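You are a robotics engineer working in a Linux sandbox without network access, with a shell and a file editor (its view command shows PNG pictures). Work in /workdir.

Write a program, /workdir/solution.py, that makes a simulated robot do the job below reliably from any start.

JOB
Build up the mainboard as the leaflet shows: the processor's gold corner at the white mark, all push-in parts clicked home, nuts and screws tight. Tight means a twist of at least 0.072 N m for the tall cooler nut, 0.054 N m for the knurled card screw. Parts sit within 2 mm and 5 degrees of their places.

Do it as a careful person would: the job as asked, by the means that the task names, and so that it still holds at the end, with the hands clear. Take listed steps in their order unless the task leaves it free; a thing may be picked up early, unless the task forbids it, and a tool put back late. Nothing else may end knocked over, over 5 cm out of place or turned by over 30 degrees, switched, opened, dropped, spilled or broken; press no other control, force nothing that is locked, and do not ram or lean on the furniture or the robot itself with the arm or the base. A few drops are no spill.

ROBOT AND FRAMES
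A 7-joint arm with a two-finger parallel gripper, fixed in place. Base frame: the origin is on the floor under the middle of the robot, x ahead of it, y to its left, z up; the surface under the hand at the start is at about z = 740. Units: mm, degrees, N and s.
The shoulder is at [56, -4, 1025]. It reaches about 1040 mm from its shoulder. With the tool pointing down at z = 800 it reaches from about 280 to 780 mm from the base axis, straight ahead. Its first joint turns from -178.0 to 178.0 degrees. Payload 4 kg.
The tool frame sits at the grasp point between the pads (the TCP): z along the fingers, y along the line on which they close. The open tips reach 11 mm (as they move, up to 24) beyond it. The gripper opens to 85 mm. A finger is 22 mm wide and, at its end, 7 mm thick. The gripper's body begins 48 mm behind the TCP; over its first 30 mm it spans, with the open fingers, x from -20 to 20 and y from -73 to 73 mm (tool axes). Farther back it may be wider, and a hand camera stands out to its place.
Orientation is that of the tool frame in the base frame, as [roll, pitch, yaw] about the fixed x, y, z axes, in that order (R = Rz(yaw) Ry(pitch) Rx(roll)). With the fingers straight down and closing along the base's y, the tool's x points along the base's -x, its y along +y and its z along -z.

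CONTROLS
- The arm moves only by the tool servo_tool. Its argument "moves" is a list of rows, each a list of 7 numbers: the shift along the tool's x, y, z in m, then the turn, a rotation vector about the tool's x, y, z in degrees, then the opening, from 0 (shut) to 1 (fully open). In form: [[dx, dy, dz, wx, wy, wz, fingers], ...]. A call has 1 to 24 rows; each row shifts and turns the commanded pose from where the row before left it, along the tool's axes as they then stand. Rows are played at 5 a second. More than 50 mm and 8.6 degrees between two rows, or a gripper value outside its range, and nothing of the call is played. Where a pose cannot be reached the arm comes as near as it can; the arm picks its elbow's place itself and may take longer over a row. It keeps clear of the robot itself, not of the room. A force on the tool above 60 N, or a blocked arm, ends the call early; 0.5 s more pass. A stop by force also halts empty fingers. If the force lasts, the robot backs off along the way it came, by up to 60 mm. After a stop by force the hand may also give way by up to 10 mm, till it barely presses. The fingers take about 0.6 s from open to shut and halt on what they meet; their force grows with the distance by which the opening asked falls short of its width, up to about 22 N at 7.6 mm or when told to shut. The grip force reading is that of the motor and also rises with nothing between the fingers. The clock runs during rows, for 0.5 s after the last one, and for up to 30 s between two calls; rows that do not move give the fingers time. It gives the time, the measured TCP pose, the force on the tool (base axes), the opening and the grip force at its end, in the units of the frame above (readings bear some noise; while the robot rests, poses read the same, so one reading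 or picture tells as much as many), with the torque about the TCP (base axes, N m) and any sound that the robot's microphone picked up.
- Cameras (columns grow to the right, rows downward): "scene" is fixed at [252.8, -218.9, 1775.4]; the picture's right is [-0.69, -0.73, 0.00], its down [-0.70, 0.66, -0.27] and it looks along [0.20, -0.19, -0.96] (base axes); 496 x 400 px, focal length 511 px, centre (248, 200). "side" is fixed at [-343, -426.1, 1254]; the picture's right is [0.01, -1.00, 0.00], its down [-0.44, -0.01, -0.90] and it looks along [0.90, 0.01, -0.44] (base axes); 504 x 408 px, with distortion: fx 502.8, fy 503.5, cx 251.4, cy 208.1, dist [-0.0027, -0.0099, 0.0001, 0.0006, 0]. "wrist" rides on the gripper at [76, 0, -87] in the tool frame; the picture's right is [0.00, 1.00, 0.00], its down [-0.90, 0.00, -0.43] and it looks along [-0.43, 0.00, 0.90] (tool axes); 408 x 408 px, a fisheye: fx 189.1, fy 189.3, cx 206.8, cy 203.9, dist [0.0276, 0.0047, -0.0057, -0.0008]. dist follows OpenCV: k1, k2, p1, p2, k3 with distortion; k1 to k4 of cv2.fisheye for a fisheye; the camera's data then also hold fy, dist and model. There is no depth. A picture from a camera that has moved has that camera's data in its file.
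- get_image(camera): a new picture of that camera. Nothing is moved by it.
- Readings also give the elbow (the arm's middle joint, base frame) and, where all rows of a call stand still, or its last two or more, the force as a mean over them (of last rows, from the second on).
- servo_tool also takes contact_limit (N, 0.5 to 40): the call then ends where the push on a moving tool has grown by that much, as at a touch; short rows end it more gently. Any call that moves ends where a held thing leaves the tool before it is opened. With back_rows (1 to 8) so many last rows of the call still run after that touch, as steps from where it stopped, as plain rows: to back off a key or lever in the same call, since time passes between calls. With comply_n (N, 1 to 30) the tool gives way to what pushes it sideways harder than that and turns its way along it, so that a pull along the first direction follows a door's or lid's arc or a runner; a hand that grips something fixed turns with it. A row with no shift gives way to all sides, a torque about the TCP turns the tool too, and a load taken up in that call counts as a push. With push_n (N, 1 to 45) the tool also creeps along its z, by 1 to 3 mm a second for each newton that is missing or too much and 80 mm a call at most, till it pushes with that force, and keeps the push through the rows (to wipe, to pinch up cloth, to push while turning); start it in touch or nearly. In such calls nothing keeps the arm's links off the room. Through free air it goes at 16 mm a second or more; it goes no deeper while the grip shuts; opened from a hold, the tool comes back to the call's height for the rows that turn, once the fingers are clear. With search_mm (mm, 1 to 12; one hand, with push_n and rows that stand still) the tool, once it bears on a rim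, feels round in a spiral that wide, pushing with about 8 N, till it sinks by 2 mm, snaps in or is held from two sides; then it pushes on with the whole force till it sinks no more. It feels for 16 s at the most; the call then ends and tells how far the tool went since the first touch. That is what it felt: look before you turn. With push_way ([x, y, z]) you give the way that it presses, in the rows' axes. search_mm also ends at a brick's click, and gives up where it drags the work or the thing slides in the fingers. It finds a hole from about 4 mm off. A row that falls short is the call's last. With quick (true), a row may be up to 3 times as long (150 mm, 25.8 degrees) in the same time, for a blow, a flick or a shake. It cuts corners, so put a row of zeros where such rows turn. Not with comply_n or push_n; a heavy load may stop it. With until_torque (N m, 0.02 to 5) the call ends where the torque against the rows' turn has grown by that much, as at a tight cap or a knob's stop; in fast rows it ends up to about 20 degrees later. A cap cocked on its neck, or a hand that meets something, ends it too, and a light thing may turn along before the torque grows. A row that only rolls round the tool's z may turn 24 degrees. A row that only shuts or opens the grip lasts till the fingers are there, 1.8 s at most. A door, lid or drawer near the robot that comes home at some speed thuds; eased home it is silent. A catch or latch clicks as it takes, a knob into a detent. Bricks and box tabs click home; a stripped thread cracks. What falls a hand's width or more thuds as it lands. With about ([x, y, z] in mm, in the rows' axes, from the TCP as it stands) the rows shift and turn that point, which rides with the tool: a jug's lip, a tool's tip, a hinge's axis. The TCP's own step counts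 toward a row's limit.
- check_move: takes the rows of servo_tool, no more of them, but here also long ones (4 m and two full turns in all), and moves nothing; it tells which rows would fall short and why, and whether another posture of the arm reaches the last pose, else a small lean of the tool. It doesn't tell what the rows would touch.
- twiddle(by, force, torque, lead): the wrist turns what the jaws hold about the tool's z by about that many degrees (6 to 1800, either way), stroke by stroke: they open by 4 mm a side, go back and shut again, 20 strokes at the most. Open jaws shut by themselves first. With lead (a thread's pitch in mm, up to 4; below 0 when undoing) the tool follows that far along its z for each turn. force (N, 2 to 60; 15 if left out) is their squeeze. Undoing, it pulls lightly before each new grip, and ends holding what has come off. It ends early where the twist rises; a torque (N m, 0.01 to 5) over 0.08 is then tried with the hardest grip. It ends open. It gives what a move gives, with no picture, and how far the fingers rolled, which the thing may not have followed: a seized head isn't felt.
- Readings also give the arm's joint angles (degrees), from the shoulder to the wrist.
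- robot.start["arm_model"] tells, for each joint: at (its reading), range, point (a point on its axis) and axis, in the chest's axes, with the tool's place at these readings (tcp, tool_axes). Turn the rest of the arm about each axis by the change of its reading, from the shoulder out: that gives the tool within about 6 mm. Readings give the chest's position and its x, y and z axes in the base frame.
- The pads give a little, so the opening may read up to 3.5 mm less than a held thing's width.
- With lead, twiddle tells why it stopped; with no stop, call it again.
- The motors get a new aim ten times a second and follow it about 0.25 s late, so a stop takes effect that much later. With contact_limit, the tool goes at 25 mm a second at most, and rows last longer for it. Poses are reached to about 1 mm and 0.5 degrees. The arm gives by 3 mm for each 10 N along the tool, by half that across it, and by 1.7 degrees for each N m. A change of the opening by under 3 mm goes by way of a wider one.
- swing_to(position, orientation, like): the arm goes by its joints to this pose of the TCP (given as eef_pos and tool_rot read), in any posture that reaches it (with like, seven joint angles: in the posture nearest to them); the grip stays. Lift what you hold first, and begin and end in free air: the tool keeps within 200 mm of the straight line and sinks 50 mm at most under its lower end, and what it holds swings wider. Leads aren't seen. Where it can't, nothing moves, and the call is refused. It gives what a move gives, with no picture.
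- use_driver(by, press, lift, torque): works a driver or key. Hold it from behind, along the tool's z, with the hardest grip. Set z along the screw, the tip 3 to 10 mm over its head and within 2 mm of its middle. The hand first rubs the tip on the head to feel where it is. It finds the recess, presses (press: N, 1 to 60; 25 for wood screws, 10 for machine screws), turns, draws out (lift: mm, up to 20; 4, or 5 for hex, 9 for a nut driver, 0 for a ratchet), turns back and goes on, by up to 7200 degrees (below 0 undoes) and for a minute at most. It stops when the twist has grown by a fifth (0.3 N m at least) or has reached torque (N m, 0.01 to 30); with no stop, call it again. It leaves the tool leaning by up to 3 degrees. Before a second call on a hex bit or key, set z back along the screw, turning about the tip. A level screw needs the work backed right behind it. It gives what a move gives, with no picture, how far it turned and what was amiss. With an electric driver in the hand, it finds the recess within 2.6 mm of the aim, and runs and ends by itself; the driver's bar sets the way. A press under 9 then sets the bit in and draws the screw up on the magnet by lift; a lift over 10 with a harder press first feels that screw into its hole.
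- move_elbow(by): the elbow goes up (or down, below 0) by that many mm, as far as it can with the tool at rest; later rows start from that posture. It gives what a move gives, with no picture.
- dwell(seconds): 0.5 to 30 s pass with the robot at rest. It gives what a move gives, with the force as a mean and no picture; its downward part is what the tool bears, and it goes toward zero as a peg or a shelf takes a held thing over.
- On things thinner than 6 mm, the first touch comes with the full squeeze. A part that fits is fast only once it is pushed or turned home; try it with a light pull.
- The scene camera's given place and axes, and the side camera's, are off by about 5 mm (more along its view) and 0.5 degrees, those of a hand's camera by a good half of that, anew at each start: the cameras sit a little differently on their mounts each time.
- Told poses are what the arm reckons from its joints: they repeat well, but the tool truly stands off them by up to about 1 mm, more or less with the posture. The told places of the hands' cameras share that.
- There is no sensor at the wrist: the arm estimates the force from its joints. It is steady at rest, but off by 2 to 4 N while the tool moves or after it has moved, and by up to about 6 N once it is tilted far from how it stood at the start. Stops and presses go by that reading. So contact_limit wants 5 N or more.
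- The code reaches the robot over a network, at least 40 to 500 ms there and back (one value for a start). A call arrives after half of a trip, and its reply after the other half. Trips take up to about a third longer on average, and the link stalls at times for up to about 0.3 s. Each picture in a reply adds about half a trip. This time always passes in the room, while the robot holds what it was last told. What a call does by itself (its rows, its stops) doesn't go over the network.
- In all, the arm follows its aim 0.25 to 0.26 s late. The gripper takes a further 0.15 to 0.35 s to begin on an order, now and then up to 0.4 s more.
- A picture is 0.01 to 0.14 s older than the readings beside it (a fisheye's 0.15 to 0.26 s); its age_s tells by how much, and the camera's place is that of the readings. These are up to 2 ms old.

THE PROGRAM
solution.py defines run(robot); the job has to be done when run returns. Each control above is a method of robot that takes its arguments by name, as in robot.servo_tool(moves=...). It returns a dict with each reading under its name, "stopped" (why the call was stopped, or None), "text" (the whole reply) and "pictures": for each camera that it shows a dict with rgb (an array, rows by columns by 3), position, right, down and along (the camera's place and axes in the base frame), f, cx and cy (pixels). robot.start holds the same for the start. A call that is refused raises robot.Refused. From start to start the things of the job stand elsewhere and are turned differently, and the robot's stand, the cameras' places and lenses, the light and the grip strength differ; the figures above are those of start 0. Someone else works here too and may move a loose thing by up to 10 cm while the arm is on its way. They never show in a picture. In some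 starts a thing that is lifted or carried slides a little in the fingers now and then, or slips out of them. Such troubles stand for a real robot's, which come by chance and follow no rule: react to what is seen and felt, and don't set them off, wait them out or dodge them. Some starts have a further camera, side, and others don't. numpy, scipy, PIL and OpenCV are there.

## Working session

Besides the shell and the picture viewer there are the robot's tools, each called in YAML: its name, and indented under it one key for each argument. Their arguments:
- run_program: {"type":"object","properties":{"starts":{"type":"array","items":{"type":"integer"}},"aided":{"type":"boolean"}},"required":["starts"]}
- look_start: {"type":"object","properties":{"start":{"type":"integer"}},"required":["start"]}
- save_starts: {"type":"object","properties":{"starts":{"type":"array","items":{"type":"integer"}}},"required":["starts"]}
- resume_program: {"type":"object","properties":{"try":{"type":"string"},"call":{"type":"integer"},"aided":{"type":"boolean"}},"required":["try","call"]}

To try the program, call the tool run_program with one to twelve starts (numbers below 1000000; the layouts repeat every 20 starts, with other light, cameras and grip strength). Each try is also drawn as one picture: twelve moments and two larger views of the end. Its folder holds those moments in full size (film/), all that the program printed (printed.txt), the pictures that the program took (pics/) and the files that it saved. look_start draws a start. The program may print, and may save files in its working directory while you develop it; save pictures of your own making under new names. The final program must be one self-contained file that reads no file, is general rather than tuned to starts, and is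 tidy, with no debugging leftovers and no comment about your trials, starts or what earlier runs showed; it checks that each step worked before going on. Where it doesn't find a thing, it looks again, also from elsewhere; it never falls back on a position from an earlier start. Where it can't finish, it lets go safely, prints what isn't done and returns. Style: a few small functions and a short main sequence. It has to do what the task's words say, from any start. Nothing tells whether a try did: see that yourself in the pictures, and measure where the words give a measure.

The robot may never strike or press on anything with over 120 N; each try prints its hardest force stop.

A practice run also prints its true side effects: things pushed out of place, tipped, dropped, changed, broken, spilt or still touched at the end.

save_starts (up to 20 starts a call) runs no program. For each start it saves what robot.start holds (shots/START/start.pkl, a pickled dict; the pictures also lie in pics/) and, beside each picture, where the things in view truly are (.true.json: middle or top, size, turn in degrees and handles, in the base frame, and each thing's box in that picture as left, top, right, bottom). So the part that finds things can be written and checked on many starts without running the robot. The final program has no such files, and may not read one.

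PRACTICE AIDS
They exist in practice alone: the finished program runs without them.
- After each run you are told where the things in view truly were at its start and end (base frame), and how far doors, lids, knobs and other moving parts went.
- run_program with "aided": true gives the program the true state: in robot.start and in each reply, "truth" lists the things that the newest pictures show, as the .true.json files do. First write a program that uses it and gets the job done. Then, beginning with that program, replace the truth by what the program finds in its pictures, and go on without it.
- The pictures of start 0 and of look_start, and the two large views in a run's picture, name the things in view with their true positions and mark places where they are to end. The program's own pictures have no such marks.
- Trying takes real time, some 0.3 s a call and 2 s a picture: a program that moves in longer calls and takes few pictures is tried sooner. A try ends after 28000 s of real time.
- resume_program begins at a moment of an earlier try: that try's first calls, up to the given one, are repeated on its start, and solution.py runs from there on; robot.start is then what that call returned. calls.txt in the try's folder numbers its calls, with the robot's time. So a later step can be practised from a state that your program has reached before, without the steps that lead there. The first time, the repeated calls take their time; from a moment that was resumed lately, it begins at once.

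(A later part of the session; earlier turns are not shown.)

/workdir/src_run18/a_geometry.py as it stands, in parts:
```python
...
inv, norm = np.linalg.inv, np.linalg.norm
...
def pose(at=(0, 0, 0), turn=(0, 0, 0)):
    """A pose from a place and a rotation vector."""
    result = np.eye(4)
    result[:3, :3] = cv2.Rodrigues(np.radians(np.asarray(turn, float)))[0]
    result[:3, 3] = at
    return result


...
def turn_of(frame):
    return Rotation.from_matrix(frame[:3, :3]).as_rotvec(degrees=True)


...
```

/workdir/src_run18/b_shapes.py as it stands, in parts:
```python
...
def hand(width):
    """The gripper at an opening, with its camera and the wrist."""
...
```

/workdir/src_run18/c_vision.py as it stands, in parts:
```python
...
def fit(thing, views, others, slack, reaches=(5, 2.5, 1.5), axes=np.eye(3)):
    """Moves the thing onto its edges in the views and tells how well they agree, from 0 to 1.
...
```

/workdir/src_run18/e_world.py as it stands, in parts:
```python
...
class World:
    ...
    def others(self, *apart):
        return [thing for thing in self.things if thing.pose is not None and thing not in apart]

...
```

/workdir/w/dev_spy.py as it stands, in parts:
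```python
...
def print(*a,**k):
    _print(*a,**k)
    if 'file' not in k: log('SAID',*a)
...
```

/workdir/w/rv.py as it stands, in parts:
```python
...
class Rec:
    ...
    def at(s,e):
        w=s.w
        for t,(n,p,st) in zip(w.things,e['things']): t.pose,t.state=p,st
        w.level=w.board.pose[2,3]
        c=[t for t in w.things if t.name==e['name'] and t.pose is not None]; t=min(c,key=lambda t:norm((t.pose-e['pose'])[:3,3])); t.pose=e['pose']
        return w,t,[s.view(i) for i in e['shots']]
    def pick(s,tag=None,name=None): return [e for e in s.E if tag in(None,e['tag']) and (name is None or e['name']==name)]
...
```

View /workdir/w/t.png

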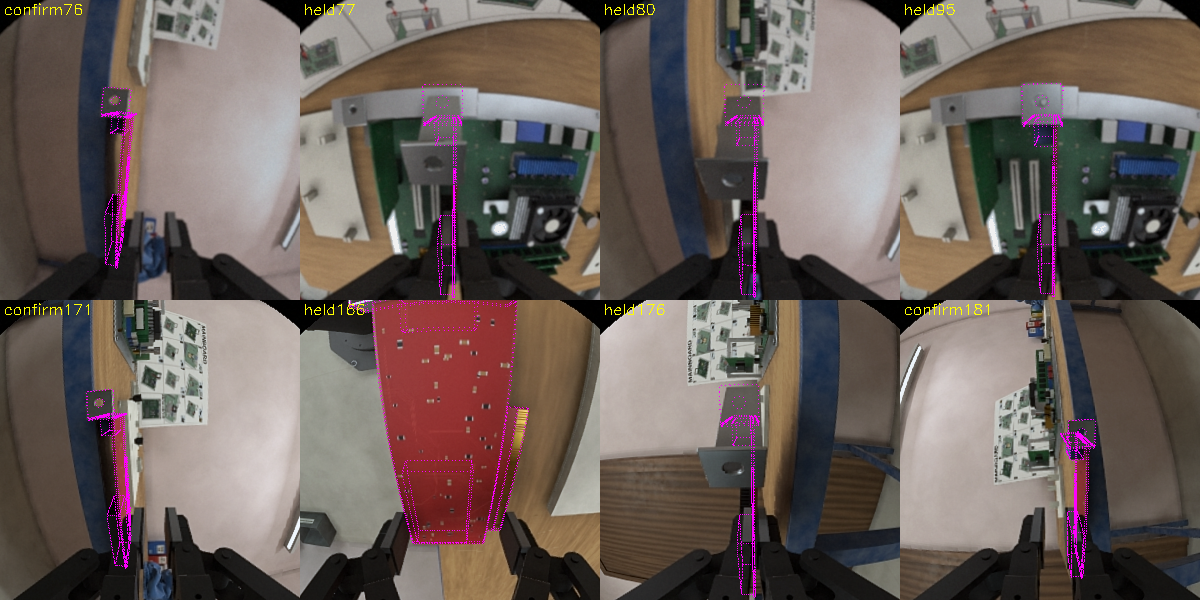

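```bash
cd /workdir; for c in "graphics card" "network card"; do echo "#### $c"; for d in runs/01[568]_*; do [ -f $d/log.txt ] && awk -v d=${d#runs/} -v c="$c" '$0~"^PLAN "c{p=$0; sub(/.*cost /,"",p); sub(/ out.*/,"",p); sub(/ z .*/,"",p); f=0} $0~"^held "c{h=$0; sub("held "c" ","",h); gsub(/  */," ",h)} $0~"^INSTALL "c{i=$0; sub(/.*at /,"",i); gsub(/  */," ",i); f++; g=1} /^entered/&&g{g=0; if(f==1)print d,p,"|",i,"|",h,"|",$2}' $d/log.txt; done; done | cut -c1-190; cd w; python3 - <<'EOF'
from rv import *
for run,k in (('018_start126',1),('018_start126',5),('018_start130',2),('018_start130',6)):
    R=Rec(run); e=R.pick('held','graphics card')[k]; w,t,V=R.at(e); tcp=V[0].hand.pose; ih=inv(tcp)@t.pose; res=[]
    for a in range(-50,51,4):
        s=t.at(tcp@pose(20*Z,a*Y)@pose(-20*Z)@ih); m=fit(s,V,w.others(t),(1.5,.3,4,.5,8,.5),(8,4,2,1.5),tcp[:3,:3]); res.append((round(m,2),a,turn_of(inv(tcp)@s.pose@inv(ih)).round(),(inv(s.pose)@tcp)[:3,3].round()))
    print(run,k,(inv(t.pose)@tcp)[:3,3].round(),sorted(res,key=lambda r:-r[0])[:3])
EOF
```

```text
#### graphics card
015_start92 0.0+1.5+0.3 w1.6 | [-47.4 58.4 89.5] z [-0.0, -0.02, -1.0] | slide 1.4 q0.31 [-0.2 -0.7 -0.2] [-0. 1.3 0. ] | True
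015_start98 0.0+0.8+0.3 w1.6 | [-48. 59.1 88.8] z [-0.01, -0.02, -1.0] | slide 1.4 q0.28 [ 0. 0.2 -0.2] [-0.7 1.4 -0.2] | True
016_start104 0.0+1.1+0.3 w1.6 | [-48. 59.2 88.9] z [-0.0, -0.02, -1.0] | slide 1.0 q0.24 [ 0.2 -0.1 -0.2] [-0.1 0.9 -0. ] | True
016_start111 0.8+0.6+0.4 w1.6 | [-47.9 57.1 90.3] z [-0.0, 0.24, -0.97] | slide 1.6 q0.28 [-0.8 -0.4 0.1] [-0. 0.9 -0.1] | True
018_start120 0.5+3.5+0.3 w12.8 | [-53.6 33. 85.3] z [0.01, -0.01, -1.0] | slide 1.3 q0.26 [-1.2 -0.1 0.1] [0.5 0.2 0.1] | True
018_start121 0.0+0.8+0.3 w1.6 | [-48.1 59.1 88.3] z [0.0, -0.01, -1.0] | slide 0.8 q0.34 [-0.1 0. -0. ] [ 0. 0.8 -0. ] | True
018_start122 0.0+1.3+0.3 w1.6 | [-47.6 59. 88.8] z [-0.0, -0.02, -1.0] | slide 1.4 q0.31 [ 0.3 0. -0.2] [-0.2 1.3 0.1] | True
018_start126 0.0+1.2+0.3 w1.6 | [-48. 58.2 89.6] z [0.0, -0.0, -1.0] | slide 0.0 q0.06 [0. 0. 0.] [ 0. 0. -0.] | False
018_start126 0.7+0.6+0.3 w1.6 | [-48.4 60. 93.5] z [0.01, -0.04, -1.0] | slide 2.2 q0.20 [-0.3 -0.2 0.6] [ 0.6 2.3 -0.5] | False
018_start126 0.0+1.3+0.3 w1.6 | [-48.1 58.6 88.4] z [0.0, -0.03, -1.0] | slide 1.6 q0.39 [ 0.2 -0.2 -0.2] [ 0.2 1.6 -0. ] | True
018_start127 0.0+0.6+0.3 w1.6 | [-47.9 58.3 89. ] z [0.0, -0.02, -1.0] | slide 1.2 q0.43 [ 0.1 -0.1 -0.1] [0.2 1.3 0.1] | True
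018_start128 0.0+0.8+0.3 w1.6 | [-47.9 58.7 88.7] z [-0.0, -0.0, -1.0] | slide 0.9 q0.38 [ 0.5 -0.1 -0.2] [-0.1 0.4 -0.2] | True
018_start129 0.0+0.5+0.3 w1.6 | [-47.9 59.2 88.9] z [-0.01, -0.01, -1.0] | slide 1.1 q0.43 [-0.6 0.3 -0. ] [-0.3 0.7 0.1] | True
018_start130 0.0+0.7+0.3 w1.6 | [-47.7 58.3 89. ] z [0.0, 0.0, -1.0] | slide 0.6 q0.20 [ 0. -0.2 0. ] [ 0.1 -0.1 -0.4] | False
#### network card
015_start92 0.8+0.8+0.3 w1.6 | [-108.4 69.6 90.6] z [0.0, 0.24, -0.97] | slide 1.0 q0.20 [ 0.3 -0.5 -0.3] [0.1 0.9 0.2] | True
015_start98 0.8+0.8+0.3 w1.6 | [-108.2 69.8 90.8] z [-0.01, 0.24, -0.97] | slide 1.0 q0.24 [-0.3 0.1 -0.3] [-0.6 1. 0.2] | True
016_start104 0.0+1.0+0.3 w1.6 | [-108.8 71.6 88.9] z [0.0, 0.02, -1.0] | slide 1.1 q0.26 [-0.5 -0.3 -0.3] [ 0.2 -0.9 -0.1] | True
016_start111 0.0+0.7+0.3 w1.6 | [-108.6 72.4 88.6] z [0.0, -0.0, -1.0] | slide 0.3 q0.24 [-0.3 -0.1 -0. ] [ 0.1 -0. 0. ] | True
018_start120 0.0+0.6+0.3 w1.6 | [-108.6 72. 88. ] z [0.0, 0.01, -1.0] | slide 0.6 q0.28 [-0.2 -0.3 -0.1] [ 0. -0.4 -0.4] | True
018_start121 0.8+0.7+0.3 w1.6 | [-108.8 68.7 90.8] z [0.0, 0.24, -0.97] | slide 0.8 q0.27 [-0.3 0. -0.3] [ 0.1 0.7 -0.2] | True
018_start122 0.8+0.8+0.3 w1.6 | [-108.3 68.5 90.7] z [-0.01, 0.25, -0.97] | slide 0.6 q0.28 [-0. -0.1 -0.3] [-0.3 0.5 -0.2] | True
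018_start126 0.0+0.7+0.3 w1.6 | [-108.7 72. 88.9] z [0.0, -0.01, -1.0] | slide 0.7 q0.24 [ 0.2 -0.3 -0.2] [ 0.2 0.1 -0.6] | True
018_start127 0.8+0.7+0.3 w1.6 | [-107.8 68.4 90.1] z [-0.01, 0.26, -0.97] | slide 0.7 q0.26 [ 0.3 -0.3 -0.3] [-0.4 -0.2 0.2] | True
018_start128 0.0+0.8+0.3 w1.6 | [-109.4 72.1 88.4] z [0.01, 0.01, -1.0] | slide 0.8 q0.29 [-0.3 -0.1 -0.3] [ 0.3 -0.1 -0.5] | True
018_start129 0.0+1.4+0.3 w1.6 | [-108.9 72.2 88.2] z [0.0, -0.02, -1.0] | slide 0.7 q0.35 [-0.1 0.1 -0.3] [ 0.3 0.7 -0.5] | True
018_start130 0.0+0.5+0.3 w1.6 | [-108.9 70. 88.2] z [0.01, 0.02, -1.0] | slide 1.6 q0.36 [ 0.9 -0.4 -0.1] [ 0.4 -1.1 -0.6] | True
018_start126 1 [-68.   0.  78.] [(np.float64(0.26), 30, array([ 0., 30., -0.]), array([-58.,  -0.,  75.])), (np.float64(0.21), 22, array([ 1., 24., -0.]), array([-63.,   0.,  72.])), (np.float64(0.21), 26, array([ 1., 25., -0.]), array([-61.,   0.,  74.]))]
018_start126 5 [-66.   0.  81.] [(np.float64(0.27), 30, array([ 0., 28.,  0.]), array([-58.,   1.,  77.])), (np.float64(0.25), 26, array([-0., 27.,  0.]), array([-59.,   0.,  77.])), (np.float64(0.23), 22, array([ 0., 24.,  0.]), array([-60.,   1.,  81.]))]
018_start130 2 [-68.  -0.  77.] [(np.float64(0.3), 30, array([ 0., 33.,  0.]), array([-57.,  -0.,  79.])), (np.float64(0.27), 22, array([ 0., 23.,  1.]), array([-58.,   0.,  77.])), (np.float64(0.25), -14, array([ -0., -11.,   0.]), array([-70.,  -0.,  77.]))]
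018_start130 6 [-66.  -0.  77.] [(np.float64(0.23), 30, array([-1., 30.,  1.]), array([-60.,  -0.,  70.])), (np.float64(0.22), 42, array([ 0., 41.,  1.]), array([-53.,  -0.,  71.])), (np.float64(0.22), 46, array([ 0., 46.,  1.]), array([-51.,  -0.,  70.]))]
```

```bash
cd /workdir && wc -l src/*.py && cat src/f_find.py
```

```text
   250 src/a_geometry.py
   132 src/b_shapes.py
   181 src/b_with_kinds.py
   326 src/c_vision.py
   146 src/d_arm.py
   189 src/e_world.py
   291 src/f_find.py
   267 src/g_plan.py
   294 src/h_act.py
  2076 total
# ---------------------------------------------------------------- finding the things

SEARCH_ORDER = [('graphics card',), ('network card',), ('processor sink',), ('fan',), ('regulator sink',), ('chipset sink',),
                ('memory card',), ('processor',), ('nut', 'screw', 'beeper', 'coin cell')]
SURE, DOUBTFUL = 0.06, 0.025


def resting(shape, turn, level):
    """The shape turned that way, with its lowest point at that level."""
    return pose((level - carry(pose(turn=turn), shape.hull)[:, 2].min()) * Z, turn)


def homes(world, kind):
    name, places = kind.homes
    return [world.furniture[name].pose @ pose(place) for place in places]


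def send_home(world):
    """Puts the untouched parts onto their places on the tray and the rack."""
    for kind in PARTS:
        for part, home in zip([part for part in world.parts if part.kind is kind], homes(world, kind)):
            if part.state == 'home':
                part.pose = home


def refit(thing, views, others, reaches):
    """Fits a thing that rests on something; a flat one stays flat."""
    tilt = 4 if 'card' in thing.name or abs(thing.pose[2, 2]) < 0.999 else 0.3
    return fit(thing, views, others, (3, 3, 3 if thing.kind.seats else 0.1, tilt, tilt, 4), reaches)


def turned_over(shape, frame, askew):
    """The pose itself and those that fill about the same space: turned about the thing's z or, if askew, about any axis."""
    middle, half, bottom = pose(shape.middle[0]), shape.half[0], shape.corners[0]
    frames = [frame @ middle @ turn @ inv(middle) for turn in CUBE_TURNS
              if (askew or turn[2, 2] > 0.9) and np.allclose(abs(turn[:3, :3]) @ half, half, 0.6)]
    return [pose((carry(frame, bottom).min(0) - carry(other, bottom).min(0)) * Z) @ other for other in frames]


def variants(kind, frame, others, askew):
    """The ways in which a thing could lie about where a pose has it."""
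    shape = kind.shape
    if not shape.rod.all():
        return turned_over(shape, frame, askew)
    centre = carry(frame, shape.centre)
    grounds = centre[2] + 500 - cast(others, centre + 500 * Z, unit(np.array([X, Y, -X, -Y]) * 6 - 500 * Z))[0]
    stances = [spin(Z, yaw) @ resting(shape, turn, ground) for ground in {grounds.min().round(), grounds.max().round()}
               for turn in kind.stances for yaw in range(0, 360, 90 if turn is ON_BACK else 360)]
    aslant = [frame, frame @ pose(2 * shape.centre, ON_HEAD)] if askew else []
    return aslant + [pose((centre - carry(stance, shape.centre)) * (X + Y)) @ stance for stance in stances]


def candidates(world, kind, finder, others, askew):
    """The poses of a thing that suit the colours best, at a few places."""
    shape, table, small = kind.shape, world.table, kind.shape.rod.all()
    spots = carry(table.pose, rng.uniform((*table.shape.low[0, :2], 2), (520, 350, 45), (100000, 3)))
    stride, tilt = 2 + shape.radius / 6, 20 * askew
    rise = 30 if askew else 12 * bool(kind.seats)
    freedom = np.array([stride, stride, rise / 4, tilt, tilt, np.degrees(stride / shape.radius)])
    guesses = finder.guesses(spots, [resting(shape, turn, world.level) for turn in kind.stances], rise)
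    places = finder.climb(guesses, freedom, 10 + tilt // 2, 15 if small else 4)
    poses = np.array([variant for place in places for variant in variants(kind, place, others, askew)])
    for share in np.linspace(0, 1, 8):
        poses = finder.improved(poses, freedom * ((1, 1, 0.3 * askew, 0.5, 0.5, 2) if small else 0.4), share)
    return list(finder.distinct(poses, 60 if small else 16, 5 if small else 16))


def colours_at(points, normals, views, others, reach):
    """For each view near enough to show details, the colours at groups of points and how squarely it sees each group."""
    for view in views:
        rays = view.eye - points[:, 0]
        shown = norm(rays, axis=1) < np.minimum(view.render(others)[0][view.index(points[:, 0])] + 3, reach)
        yield sample(view.image, view.project(points)), shown * np.maximum((unit(rays) * normals).sum(1) - 0.35, 0)


def dot_votes(frame, views, others):
    """How many more of the views show the light dot on a beeper's top than show a plain top."""
    rings = [carry(spin(Z, angle), (radius, 0, 14.5)) for radius in (0.7, 1.8, 3.8) for angle in range(0, 360, 30)]
    votes = 0
    for colours, weight in colours_at(carry(frame, [rings]), frame[:3, 2], views, others, 350):
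        grey = colours[0].mean(1)
        votes += (weight[0] > 0.1) * np.sign(grey[:24].max() - np.median(grey[24:]) - 15)
    return votes


def gold_lead(frame, views, others):
    """From -1 to 1, how much yellower the processor's gold corner looks than the yellowest of the other three."""
    spots = [[carry(spin(Z, angle), (x, y, 4.8)) for x in (-13, -11.5) for y in (-13, -11.5)] for angle in range(0, 360, 90)]
    yellow = sum(weight * (colours @ (1, 0, -1) / (colours.sum(2) + 60)).mean(1)
                 for colours, weight in colours_at(carry(frame, spots), frame[:3, 2], views, others, 350))
    return (yellow[0] - yellow[1:].max()) / (np.ptp(yellow) + 0.01)


def fin_score(sink, views, others):
    """From -1 to 1, whether a heat sink is striped just where its fins should be: over its base, one after another along x."""
    points, normals = sink.shape.skin()[:2]
    inner = (abs(points - sink.shape.middle[0]) < sink.shape.half[0] - 2.5 + 2.6 * abs(normals)).all(1)
    points, normals = points[inner], normals[inner]
    ribbed, gain, total = (points[:, 2] > 6) & (normals[:, 0] == 0), 0, 1e-9
    crosses = carry(sink.pose, points[:, None] + 1.55 * np.array([0 * X, X, Y, Z, -X, -Y, -Z]))
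    for colours, weight in colours_at(crosses, normals @ sink.pose[:3, :3].T, views, others, 260):
        grey = colours.sum(2)
        stripes = abs(2 * grey[:, :1] - grey[:, 1:4] - grey[:, 4:]) / (4 * grey.mean(1, keepdims=True) + 60) * (normals == 0)
        gain += weight @ (ribbed * (2 * stripes[:, 0] - 0.05) - stripes.max(1))
        total += weight @ (stripes.max(1) + 0.025)
    return gain / total


def telltales(thing, views, others):
    """From 0 to 1, whether the details that tell a thing's sides apart are seen where they belong."""
    if thing.name == 'beeper':
        top, bottom = (dot_votes(thing.pose @ end, views, others) for end in (np.eye(4), pose(14.5 * Z, ON_HEAD)))
        return 1 if top > 0 else 0.4 if top == 0 and bottom <= 0 else 0.15
    if thing.name == 'processor':
        return np.exp(gold_lead(thing.pose, views, others) - 0.7)
    return np.exp(fin_score(thing, views, others) - 0.5) if 'sink' in thing.name else 1


def plausible(thing, views, others, obstacles):
    """From 0 to 1, whether the thing could rest as it is and shows the right side."""
    loose = obstacles.room(thing, enough=10) / min(thing.shape.radius / 4, 6)
    twin = any(other.kind is thing.kind and norm(other.centre() - thing.centre()) < 6 for other in others)
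    return (1 - 0.3 * (thing.pose[2, 2] < 0.9)) / (1 + loose ** 2) * telltales(thing, views, others) * (1 - 0.99 * twin)


def likely(part, point):
    """From 0 to 1: a lost part is seldom far from where it was lost, or where it has been sought in vain."""
    if part.state != 'lost' or not part.sought:
        return 1
    return 0.6 ** max(part.tries(point) - 2, 0) / (1 + (norm((part.sought[0] - point)[:2]) / 250) ** 2)


def placings(world, things, views, others):
    """Things of one kind in many poses, each marked for how well it suits colours and edges and could rest there."""
    kind, known = things[0].kind, [thing.pose for thing in things if thing.pose is not None]
    finder, obstacles = Finder(kind.shape, views, others), Obstacles(others)
    at_home = [home for home in homes(world, kind) if all(norm((home - other.pose)[:3, 3]) > 5 for other in others)]
    askew, small = 'card' in kind.name or any(thing.state == 'lost' for thing in things), kind.shape.rod.all()

    def placed(frame):
        tried = things[0].at(frame)
        tried.views = sorted(views, key=lambda view: norm(view.eye - tried.centre()) + 500 * (not view.shows(tried.centre())))[:4]
        match = refit(tried, tried.views, others, (3, 1.5) if small else (8, 4, 2, 1.5))
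        tried.pose = unrolled(kind.shape, tried.pose)
        (gain,), (cover,) = finder.rate(tried.pose[None])
        odds = plausible(tried, views, others, obstacles) * likely(things[0], tried.centre())
        for home in at_home:
            if norm((tried.pose - home)[:3, 3] * (1, 1, 0.5)) < 3 and tried.pose[2, 2] > 0.99:
                odds, tried.pose[2, 3] = 1.5, home[2, 3]
        tried.mark = match ** 2 * odds * max(gain + 0.8 * cover, 0.01 * cover) / kind.shape.skin()[3]
        return tried

    found = [placed(frame) for frame in at_home + known + candidates(world, kind, finder, others, askew)]
    if not small:
        found += map(placed, turned_over(kind.shape, max(found, key=lambda tried: tried.mark).pose, askew))
    for rank in (3, 2, 1, 0, 0) * 4 * int(askew and not small):
        near = sorted(found, key=lambda tried: -tried.mark)[rank % len(found)].pose
        found.append(placed(finder.shaken(near[None], np.array([4, 4, 4, 8, 8, 5]))[0, 1 + len(found) % 2]))
    return found


def search(world, things, views):
    """Shares the best poses out among things that look alike, no two at one place."""
    others, found = world.others(*things), []
    for name in dict.fromkeys(thing.name for thing in things):
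        found += placings(world, [thing for thing in things if thing.name == name], views, others)
    found.sort(key=lambda tried: -tried.mark)
    marks, best = np.zeros((len(things), len(found))), {}
    for tried in reversed(found):
        place = next(n for n, first in enumerate(found) if norm(first.centre() - tried.centre()) < 14 + 0.3 * tried.shape.radius)
        for n in np.flatnonzero([thing.kind is tried.kind for thing in things]):
            marks[n, place], best[n, place] = np.sqrt(tried.mark * tried.shape.skin()[3]) + 1, tried
    for n, place in zip(*linear_sum_assignment(marks, maximize=True)):
        tried = best.get((n, place), things[n])
        things[n].pose, things[n].views, things[n].mark = tried.pose, tried.views, tried.mark


def make_sure(world, group, views):
    """Looks closely at each of these things and searches again while any is in doubt; gives the views with the new ones."""
    seen = []
    for _ in range(4):
        unseen = [part for part in group if part.kind.seats and all(norm(part.centre() - point) > 30 for point in seen)]
        doubtful = group if unseen else [part for part in group if part.mark < SURE]
        for part in sorted(unseen, key=lambda part: world.bearing(part.centre())):
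            views, seen = views + world.look_closely(part), [*seen, part.centre()]
        if doubtful:
            search(world, doubtful, views)
    return views


def find_furniture(world, views):
    rack = world.furniture['rack']
    for thing in list(world.furniture.values()) * 2:
        search(world, [thing], views)
    rack.shape, rack.pose = RACK, rack.pose @ spin(Z, 180 * (rack.pose[:3, 0] @ world.board.pose[:3, 0] < 0))
    send_home(world)


def take_stock(world, views, wanted=SEARCH_ORDER):
    """Finds those of the wanted parts that lie loose."""
    groups = [[part for part in world.parts if part.name in names and part.state in ('loose', 'lost')] for names in wanted]
    for group in filter(None, groups):
        search(world, group, views)
    for group in groups:
        views = make_sure(world, group, views)


def tidy_up(views):
    for view in views:
        view.forget()


def look_round(world):
    """Finds the board, the table and all things on it."""
    views = [find_board(world), *survey(world)]
    calibrate(world, views[1:11])
    measure_table(world, views[:11])
    world.gain = white_balance(views[:11], [world.board, world.table])
    for view in views:
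        view.correct(world.mount, world.gain)
    find_furniture(world, views)
    take_stock(world, views)
    world.first_views, world.first_places = views[1:], [part.at(part.pose) for part in world.parts]
    tidy_up(views + [view for part in world.parts for view in part.views])


def look_for_changes(world, lost):
    """Takes the first pictures of the work place again, and notes what is new in them other than by known moves."""
    moved, views = [], []
    for old, part in zip(world.first_places, world.parts):
        moved += [old] if part is lost else [old, part] if gap_between(part.shape, old.pose, part.pose) > 2 else []
    for earlier in world.first_views:
        world.travel(earlier.hand.pose)
        views.append(world.snap())
        views[-1].compare(earlier, world.others(lost), moved)
    return views


def find_again(world, part):
    """Looks for a part where it last was, then wherever the work place has changed, and at last anywhere."""
    point, part.state, world.arm.opening = part.centre(), 'lost', OPEN
    enough = np.clip(0.5 * part.mark, DOUBTFUL / 2, SURE) if part.views and part.tries(point) < 2 else SURE
    part.sought += (point,)
    views = world.look_closely(part)
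    search(world, [part], views)
    if part.mark < enough or norm(part.centre() - point) > 20:
        views += look_for_changes(world, part)
        search(world, [part], views)
        views = make_sure(world, [part], views)
        if part.mark < DOUBTFUL / 2:
            for view in views:
                view.news[:] = 0
            take_stock(world, views, [names for names in SEARCH_ORDER if part.name in names])
    part.state = 'loose'
    tidy_up(views)


def bed_down(world, part):
    """Lets a part sink and tip a little from where it was seen, till it rests on what is under it."""
    part.pose, centre, slack = unrolled(part.shape, part.pose), part.centre(), 4 if part.shape.radius < 30 else 1.2
    size, eye = int(part.shape.radius + 2), centre + 3000 * Z
    rays = unit(np.c_[np.mgrid[-size:size + 1, -size:size + 1].reshape(2, -1).T, np.full((2 * size + 1) ** 2, -3000)])
    ground = np.float32(3000 + cast(world.others(part), eye, rays)[0] * rays[:, 2]).reshape(2 * size + 1, -1)
    ground = cv2.erode(ground, np.ones((3, 3), np.uint8))
    seen, best = carry(part.pose, part.shape.cloud) - centre, np.zeros(3)
    for scatter in np.geomspace(8, 0.2, 6) * (slack > 2):
        turns = best + np.r_[[0 * Z], rng.normal(0, scatter, (60, 3)) * (X + Y)]
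        points = seen @ Rotation.from_rotvec(-turns, degrees=True).as_matrix()
        rises = ground[tuple(np.int32(points[..., :2] + size + 0.5).T)].T - points[..., 2]
        rises = np.where(rises < slack + 2, rises, world.level - centre[2] - points[..., 2]).max(1)
        pick = (rises + 0.01 * norm(turns, axis=1) + 99 * (norm(points - seen, axis=2).max(1) > slack)).argmin()
        best, rise = turns[pick], rises[pick]
    if -slack < rise < 0.75 * slack:
        part.pose = pose(centre + rise * Z, best) @ pose(-centre) @ part.pose


def confirm(world, part, views):
    """Fits the part, or what it stands on, anew with these pictures; tells whether they show it there."""
    fitted = world.furniture[part.kind.homes[0]] if part.state == 'home' else part
    before, every = fitted.pose, [*views, *fitted.views]
    refit(fitted, every[:len(views) + 2], world.others(fitted), (2.5, 1.5) if fitted.views else (8, 4, 2, 1.5))
    send_home(world)
    others = world.others(part)
    match = fit(part.at(part.pose), views, others, (1, 1, 0.3, 0.3, 0.3, 0.5), (1.5,))
    if part.name in ('processor', 'chipset sink') and fitted is part:
        part.pose = max(turned_over(part.shape, part.pose, False), key=lambda frame: telltales(part.at(frame), every, others))
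    if match < (0.17 if fitted is part else 0.1) or telltales(part, every, others) < 0.35:
        fitted.pose = before
        return False
    fitted.views = fitted.views or views
    return True
```

```bash
cd /workdir && cat src/h_act.py
```

```text
# ---------------------------------------------------------------- moving the parts

def let_go(world, access):
    arm = world.arm
    arm.grip(access.opening)
    arm.held = None
    arm.glide(pose(-access.way) @ arm.aim)


def close_on(world, part, pick, tool):
    """Brings the open fingers to the tool pose and shuts them on the part; on a thin one, with their tips pressed down."""
    arm, grasp = world.arm, pick.grasp
    lacking = 4.7 - contact(part.shape, grasp.tool @ pose(tip(grasp.width) * Z))[2] + 0.5 * min(len(part.missed), 2)
    part.missed += (grasp,)
    arm.glide(pose(-pick.way) @ tool)
    arm.correct()
    if arm.glide(tool, contact_limit=9):
        arm.correct()
    if norm((arm.tcp - tool)[:3, 3]) < 3:
        if part.kind.thin and lacking > 0.3:
            arm.grip(min(grasp.width + 3.5, pick.opening))
            arm.glide(tool @ pose(min(lacking, 3) * Z))
        arm.grip(0)
    if arm.empty() or abs(arm.width - grasp.width) > (3 if grasp in part.kind.grasps else 10):
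        let_go(world, pick)
        raise Trouble(f'the hand missed the {part.name}')
    off = inv(arm.tcp) @ part.pose @ grasp.tool
    arm.held, part.state = (part, pose(off[:3, 3] * (X + Z), turn_of(off) * Y) @ inv(grasp.tool)), 'loose'


def lift(arm):
    """Raises the hand a little, rocking it gently where it is caught; tells whether it came free."""
    top = arm.aim[2, 3] + 25
    for attempt in range(12):
        if arm.glide(pose((top - arm.aim[2, 3]) * Z) @ arm.aim, contact_limit=15) or not arm.reply['stopped']:
            return True
        side = carry(spin(Z, 90 * attempt), X)
        arm.glide(nudged(arm.aim, 4 * side, 6 * np.cross(Z, side)), contact_limit=15)
    return False


def pick_up(world, part, pick, wary):
    """Grasps and lifts the part; declines if a last look shows that it lies otherwise than planned."""
    arm = world.arm
    arm.opening = pick.opening
    world.travel(arm.within_reach(pose(30 * Z - pick.way) @ pick.tool))
    if not confirm(world, part, [world.snap()]) and wary:
        raise Trouble(f'the {part.name} is not where it was')
    bed_down(world, part)
    if gap_between(part.shape, part.pose, pick.frame) > 3:
        return False
    change = part.pose @ inv(pick.frame)
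    close_on(world, part, pick, change @ pick.tool)
    for tool in pick.out:
        arm.glide(change @ tool, contact_limit=20)
    if not lift(arm):
        raise Trouble(f'the {part.name} is caught')
    if not arm.empty():
        part.missed = part.sought = ()
    return True


def look_at_held(world, view):
    """Measures how the part sits in the fingers; tells how far it has slid there."""
    arm, tcp, (part, in_hand) = world.arm, world.arm.tcp, world.arm.held
    if arm.empty():
        raise Trouble(f'the {part.name} is no longer in the hand')
    part.pose, tries = tcp @ in_hand, []
    sideways, outward, pivot = (4, 0.5, 0.5) if np.ptp(carry(in_hand, part.shape.hull)[:, 2]) < 7 else (1.5, 4, 8)
    for attempt in range(12):
        slip = rng.normal(size=(2, 3)) * ((4, 0, outward), (0, pivot, 0)) * (attempt > 1)
        slack = (sideways, 0.3, outward, 0.5, pivot, 0.5) if attempt else (0.6, 0.3, 0.45, 0.5, pivot / 5, 0.5)
        seen = part.at(tcp @ pose(*slip) @ in_hand)
        match = fit(seen, [view], world.others(part), slack, (8, 4, 2, 1.5), tcp[:3, :3])
        slide = gap_between(part.shape, seen.pose, part.pose)
        tries.append((match - slide / 200, slide, seen.pose))
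        if match > 0.2 and slide < 2:
            break
    match, slide, frame = max(tries, key=lambda tried: tried[0])
    if match < 0.19:
        return 0
    part.pose, arm.held = frame, (part, inv(tcp) @ frame)
    return slide


def choose_anew(world, seat):
    """Where the held part can go next, as it now sits in the fingers."""
    part, in_hand = world.arm.held
    return Planner(world, part, seat).destination([(0, Grasp(inv(in_hand), world.arm.width, 0))])


def bring_over(world, put, seat):
    """Carries the part to just over where it goes, choosing anew if it has slid; gives the access as it is now seen."""
    arm, part = world.arm, world.arm.held[0]
    for remaining in (3, 2, 1, 0):
        height = part.kind.depths[0] if put.seat else 4
        world.travel(arm.within_reach(pose((height + 20) * Z) @ put.frame @ inv(arm.held[1])))
        view = world.snap()
        if look_at_held(world, view) < 2.5 or not remaining:
            break
        put = choose_anew(world, seat)
    anchor = world.board if put.seat else world.furniture['tray']
    seen = anchor.at(anchor.pose)
    if norm(anchor.centre() - part.centre()) < anchor.shape.radius:
        fit(seen, [view], world.others(anchor), (1, 1, 0.3, 0.05, 0.05, 0.3), (2.5, 1.5))
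    put.tool = seen.pose @ inv(anchor.pose) @ put.frame @ inv(arm.held[1])
    arm.glide(pose((height + 3) * Z) @ put.tool, contact_limit=8)
    arm.correct()
    return put


def set_down(world, part, put):
    arm = world.arm
    arm.glide(pose(0.3 * Z) @ put.tool, contact_limit=6)
    part.pose, part.views = arm.tcp @ arm.held[1], ()
    let_go(world, put)
    if not confirm(world, part, world.look_closely(part)):
        raise Trouble(f'the {part.name} did not stay where it was put')


def insert(world, part, put):
    """Feels the held part into its seat and pushes it home; tells whether it went in, and lifts it out again if not."""
    arm, kind = world.arm, part.kind

    def entered():
        off = (arm.tcp - put.tool)[:3, 3]
        return arm.latched or off[2] < kind.depths[1] and norm(off[:2]) < (2.5 if kind.twist else 8)

    arm.latched, idle = False, arm.force
    arm.glide(pose(-6 * Z) @ put.tool, contact_limit=6)
    if not arm.latched and (kind.click or kind.twist or not entered()):
        arm.push(kind.click or 8, search_mm=4)
    if kind.click and entered() and not arm.latched:
        arm.push(max(kind.click, 20))
    inside = arm.latched if 0 < kind.click < 20 else entered()
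    arm.ease(idle)
    if not inside:
        arm.glide(pose(20 * Z) @ arm.aim, contact_limit=15)
    return inside


def touch_down(world, tool):
    """Lowers the shut fingers from just over a tool pose till they touch something."""
    world.arm.opening = 0
    world.travel(pose(10 * Z) @ tool)
    world.arm.correct()
    world.arm.glide(pose(-7 * Z) @ tool, contact_limit=6)


def press(world, part):
    """Presses a part home with the tips of the shut fingers."""
    arm, top = world.arm, part.pose @ pose((part.kind.middle, 0, part.shape.high[:2, 2].max()))
    for touch in Planner(world, part).touches(top, (90, 60, 120))[:1]:
        touch_down(world, touch.tool)
        for force in (15, 28, 42):
            if not arm.latched:
                arm.push(force)
        arm.glide(pose(20 * Z) @ arm.aim)


def drag(world, part):
    """Draws a part that can't be grasped to a freer spot, with the shut fingers on its top."""
    arm, (touch, path) = world.arm, Planner(world, part).way_out()
    touch_down(world, touch.tool)
    start = arm.aim
    arm.glide(*[pose(shift) @ start for shift in path], step=4, push_n=6, push_way=(-Z @ start[:3, :3]).tolist())
    arm.settle()
    part.pose, part.views = pose((arm.tcp - start)[:3, 3] * (X + Y)) @ part.pose, ()
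    arm.glide(pose(20 * Z) @ arm.aim)


def tighten(world, part):
    """Turns a nut or screw till the twist rises well past what is asked for; tells whether it did."""
    arm = world.arm
    for _ in range(3):
        arm.read(arm.robot.twiddle(by=1300, force=15, torque=1.7 * part.kind.twist, lead=0.5))
        arm.aim = arm.tcp
        if arm.reply['stopped']:
            return 'twist' in arm.reply['stopped']
    return False


def sits(world, part):
    """Whether close pictures show the part in its seat."""
    views, seen, board = world.look_closely(part), part.at(part.pose), world.board.at(world.board.pose)
    fit(board, views, world.others(world.board), (1, 1, 1, 0.1, 0.1, 0.2), (2.5, 1.5))
    match = fit(seen, views, world.others(part), (3, 3, 3, 3, 3, 4))
    off = inv(part.pose) @ world.board.pose @ inv(board.pose) @ seen.pose
    return match > 0.25 and abs(off[:3, 3]).max() < 1.8 and norm(turn_of(off)) < 4.5 and telltales(seen, views, world.others(part)) > 0.35


def is_home(world, part):
    """Whether a part that stands in its seat is home; one that has yet to click is pressed."""
    if part.kind.click and not world.arm.latched:
        press(world, part)
    return world.arm.latched if part.kind.click else sits(world, part)


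def fasten(world, part, put, seat):
    """Makes a part fast that has entered its seat, and checks that it is."""
    part.pose, part.views = seat, ()
    tight = part.kind.twist and tighten(world, part)
    let_go(world, put)
    if not (tight if part.kind.twist else is_home(world, part)):
        raise Trouble(f'the {part.name} did not go home')
    part.state = 'seated'


def fell_into_seat(world, part, seat):
    """Whether a part that needs no turning has come to lie in its seat by itself, and is home there."""
    seen = part.pose
    goals = [goal for goal in Planner(world, part, seat).goals if gap_between(part.shape, seen, goal) < 3]
    if goals and not part.kind.twist and not part.missed:
        part.pose = goals[0]
        part.pose, part.state = (seat, 'seated') if is_home(world, part) else (seen, 'loose')
    return part.state == 'seated'


def deliver(world, part, put, seat):
    """Takes the held part into its seat, or to a rest if that was chosen or the part will not enter."""
    for remaining in (2, 1, 0, 0):
        put = bring_over(world, put, seat)
        if not put.seat:
            return set_down(world, part, put)
        if insert(world, part, put):
            return fasten(world, part, put, seat)
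        if not remaining:
            put, seat = choose_anew(world, None), None


def free_hand(world):
    """Lowers whatever the hand still holds till it touches, opens and rises."""
    arm, held = world.arm, world.arm.held
    arm.held = None
    arm.settle()
    if held:
        part, in_hand = held
        if not arm.empty():
            arm.glide(pose((world.level - carry(arm.tcp @ in_hand, part.shape.hull)[:, 2].min()) * Z) @ arm.aim, contact_limit=6)
        part.pose, part.views = arm.tcp @ in_hand, ()
        arm.grip(arm.width + 12)
    lift(arm)
    arm.glide(world.raised(arm.aim, 150))


def rescue(world, part):
    """Brings a part that lies awkwardly to a free place with any grasp at all, or else draws it clear."""
    pick = Planner(world, part).makeshift()
    if not pick:
        drag(world, part)
    elif pick_up(world, part, pick, False):
        world.travel(clearing(world))
    raise Trouble(f'the {part.name} lay awkwardly')


def move(world, part, seat, waiting=()):
    """Moves the part into its seat, by way of rests where needed; with no seat, just out of the way of the waiting ones."""
    mishaps, wary, world.arm.latched = 0, True, False
    for _ in range(30):
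        blockers = []
        try:
            if mishaps and fell_into_seat(world, part, seat):
                return
            bed_down(world, part)
            pick, put = Planner(world, part, seat, waiting).plan()
            if not pick or len(part.missed) > 1 and mishaps % 2 == 0:
                rescue(world, part)
            blockers = pick.blockers + put.blockers + (shut_in(world, part, seat) if put.seat else [])
            if not blockers and pick_up(world, part, pick, wary):
                deliver(world, part, put, seat)
                if seat is None or part.state == 'seated':
                    return
                wary = True
        except Trouble as trouble:
            mishaps, wary = mishaps + 1, False
            if mishaps > 12:
                raise
            print(f'{trouble}; looking again')
            free_hand(world)
            find_again(world, part)
        if blockers:
            move(world, blockers[0], None, (*waiting, part))
    raise Trouble(f'the {part.name} could not be brought to its place')


def run(robot):
    world = World(robot)
    try:
        look_round(world)
        for part, (x, y, z, yaw) in zip(world.parts, [seat for kind in PARTS for seat in kind.seats]):
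            move(world, part, world.board.pose @ pose((x, y, z), yaw * Z))
    except (Trouble, robot.Refused) as trouble:
        print(f'Stopped: {trouble}. Not done:', ', '.join(part.name for part in world.parts if part.state != 'seated'))
    free_hand(world)
```

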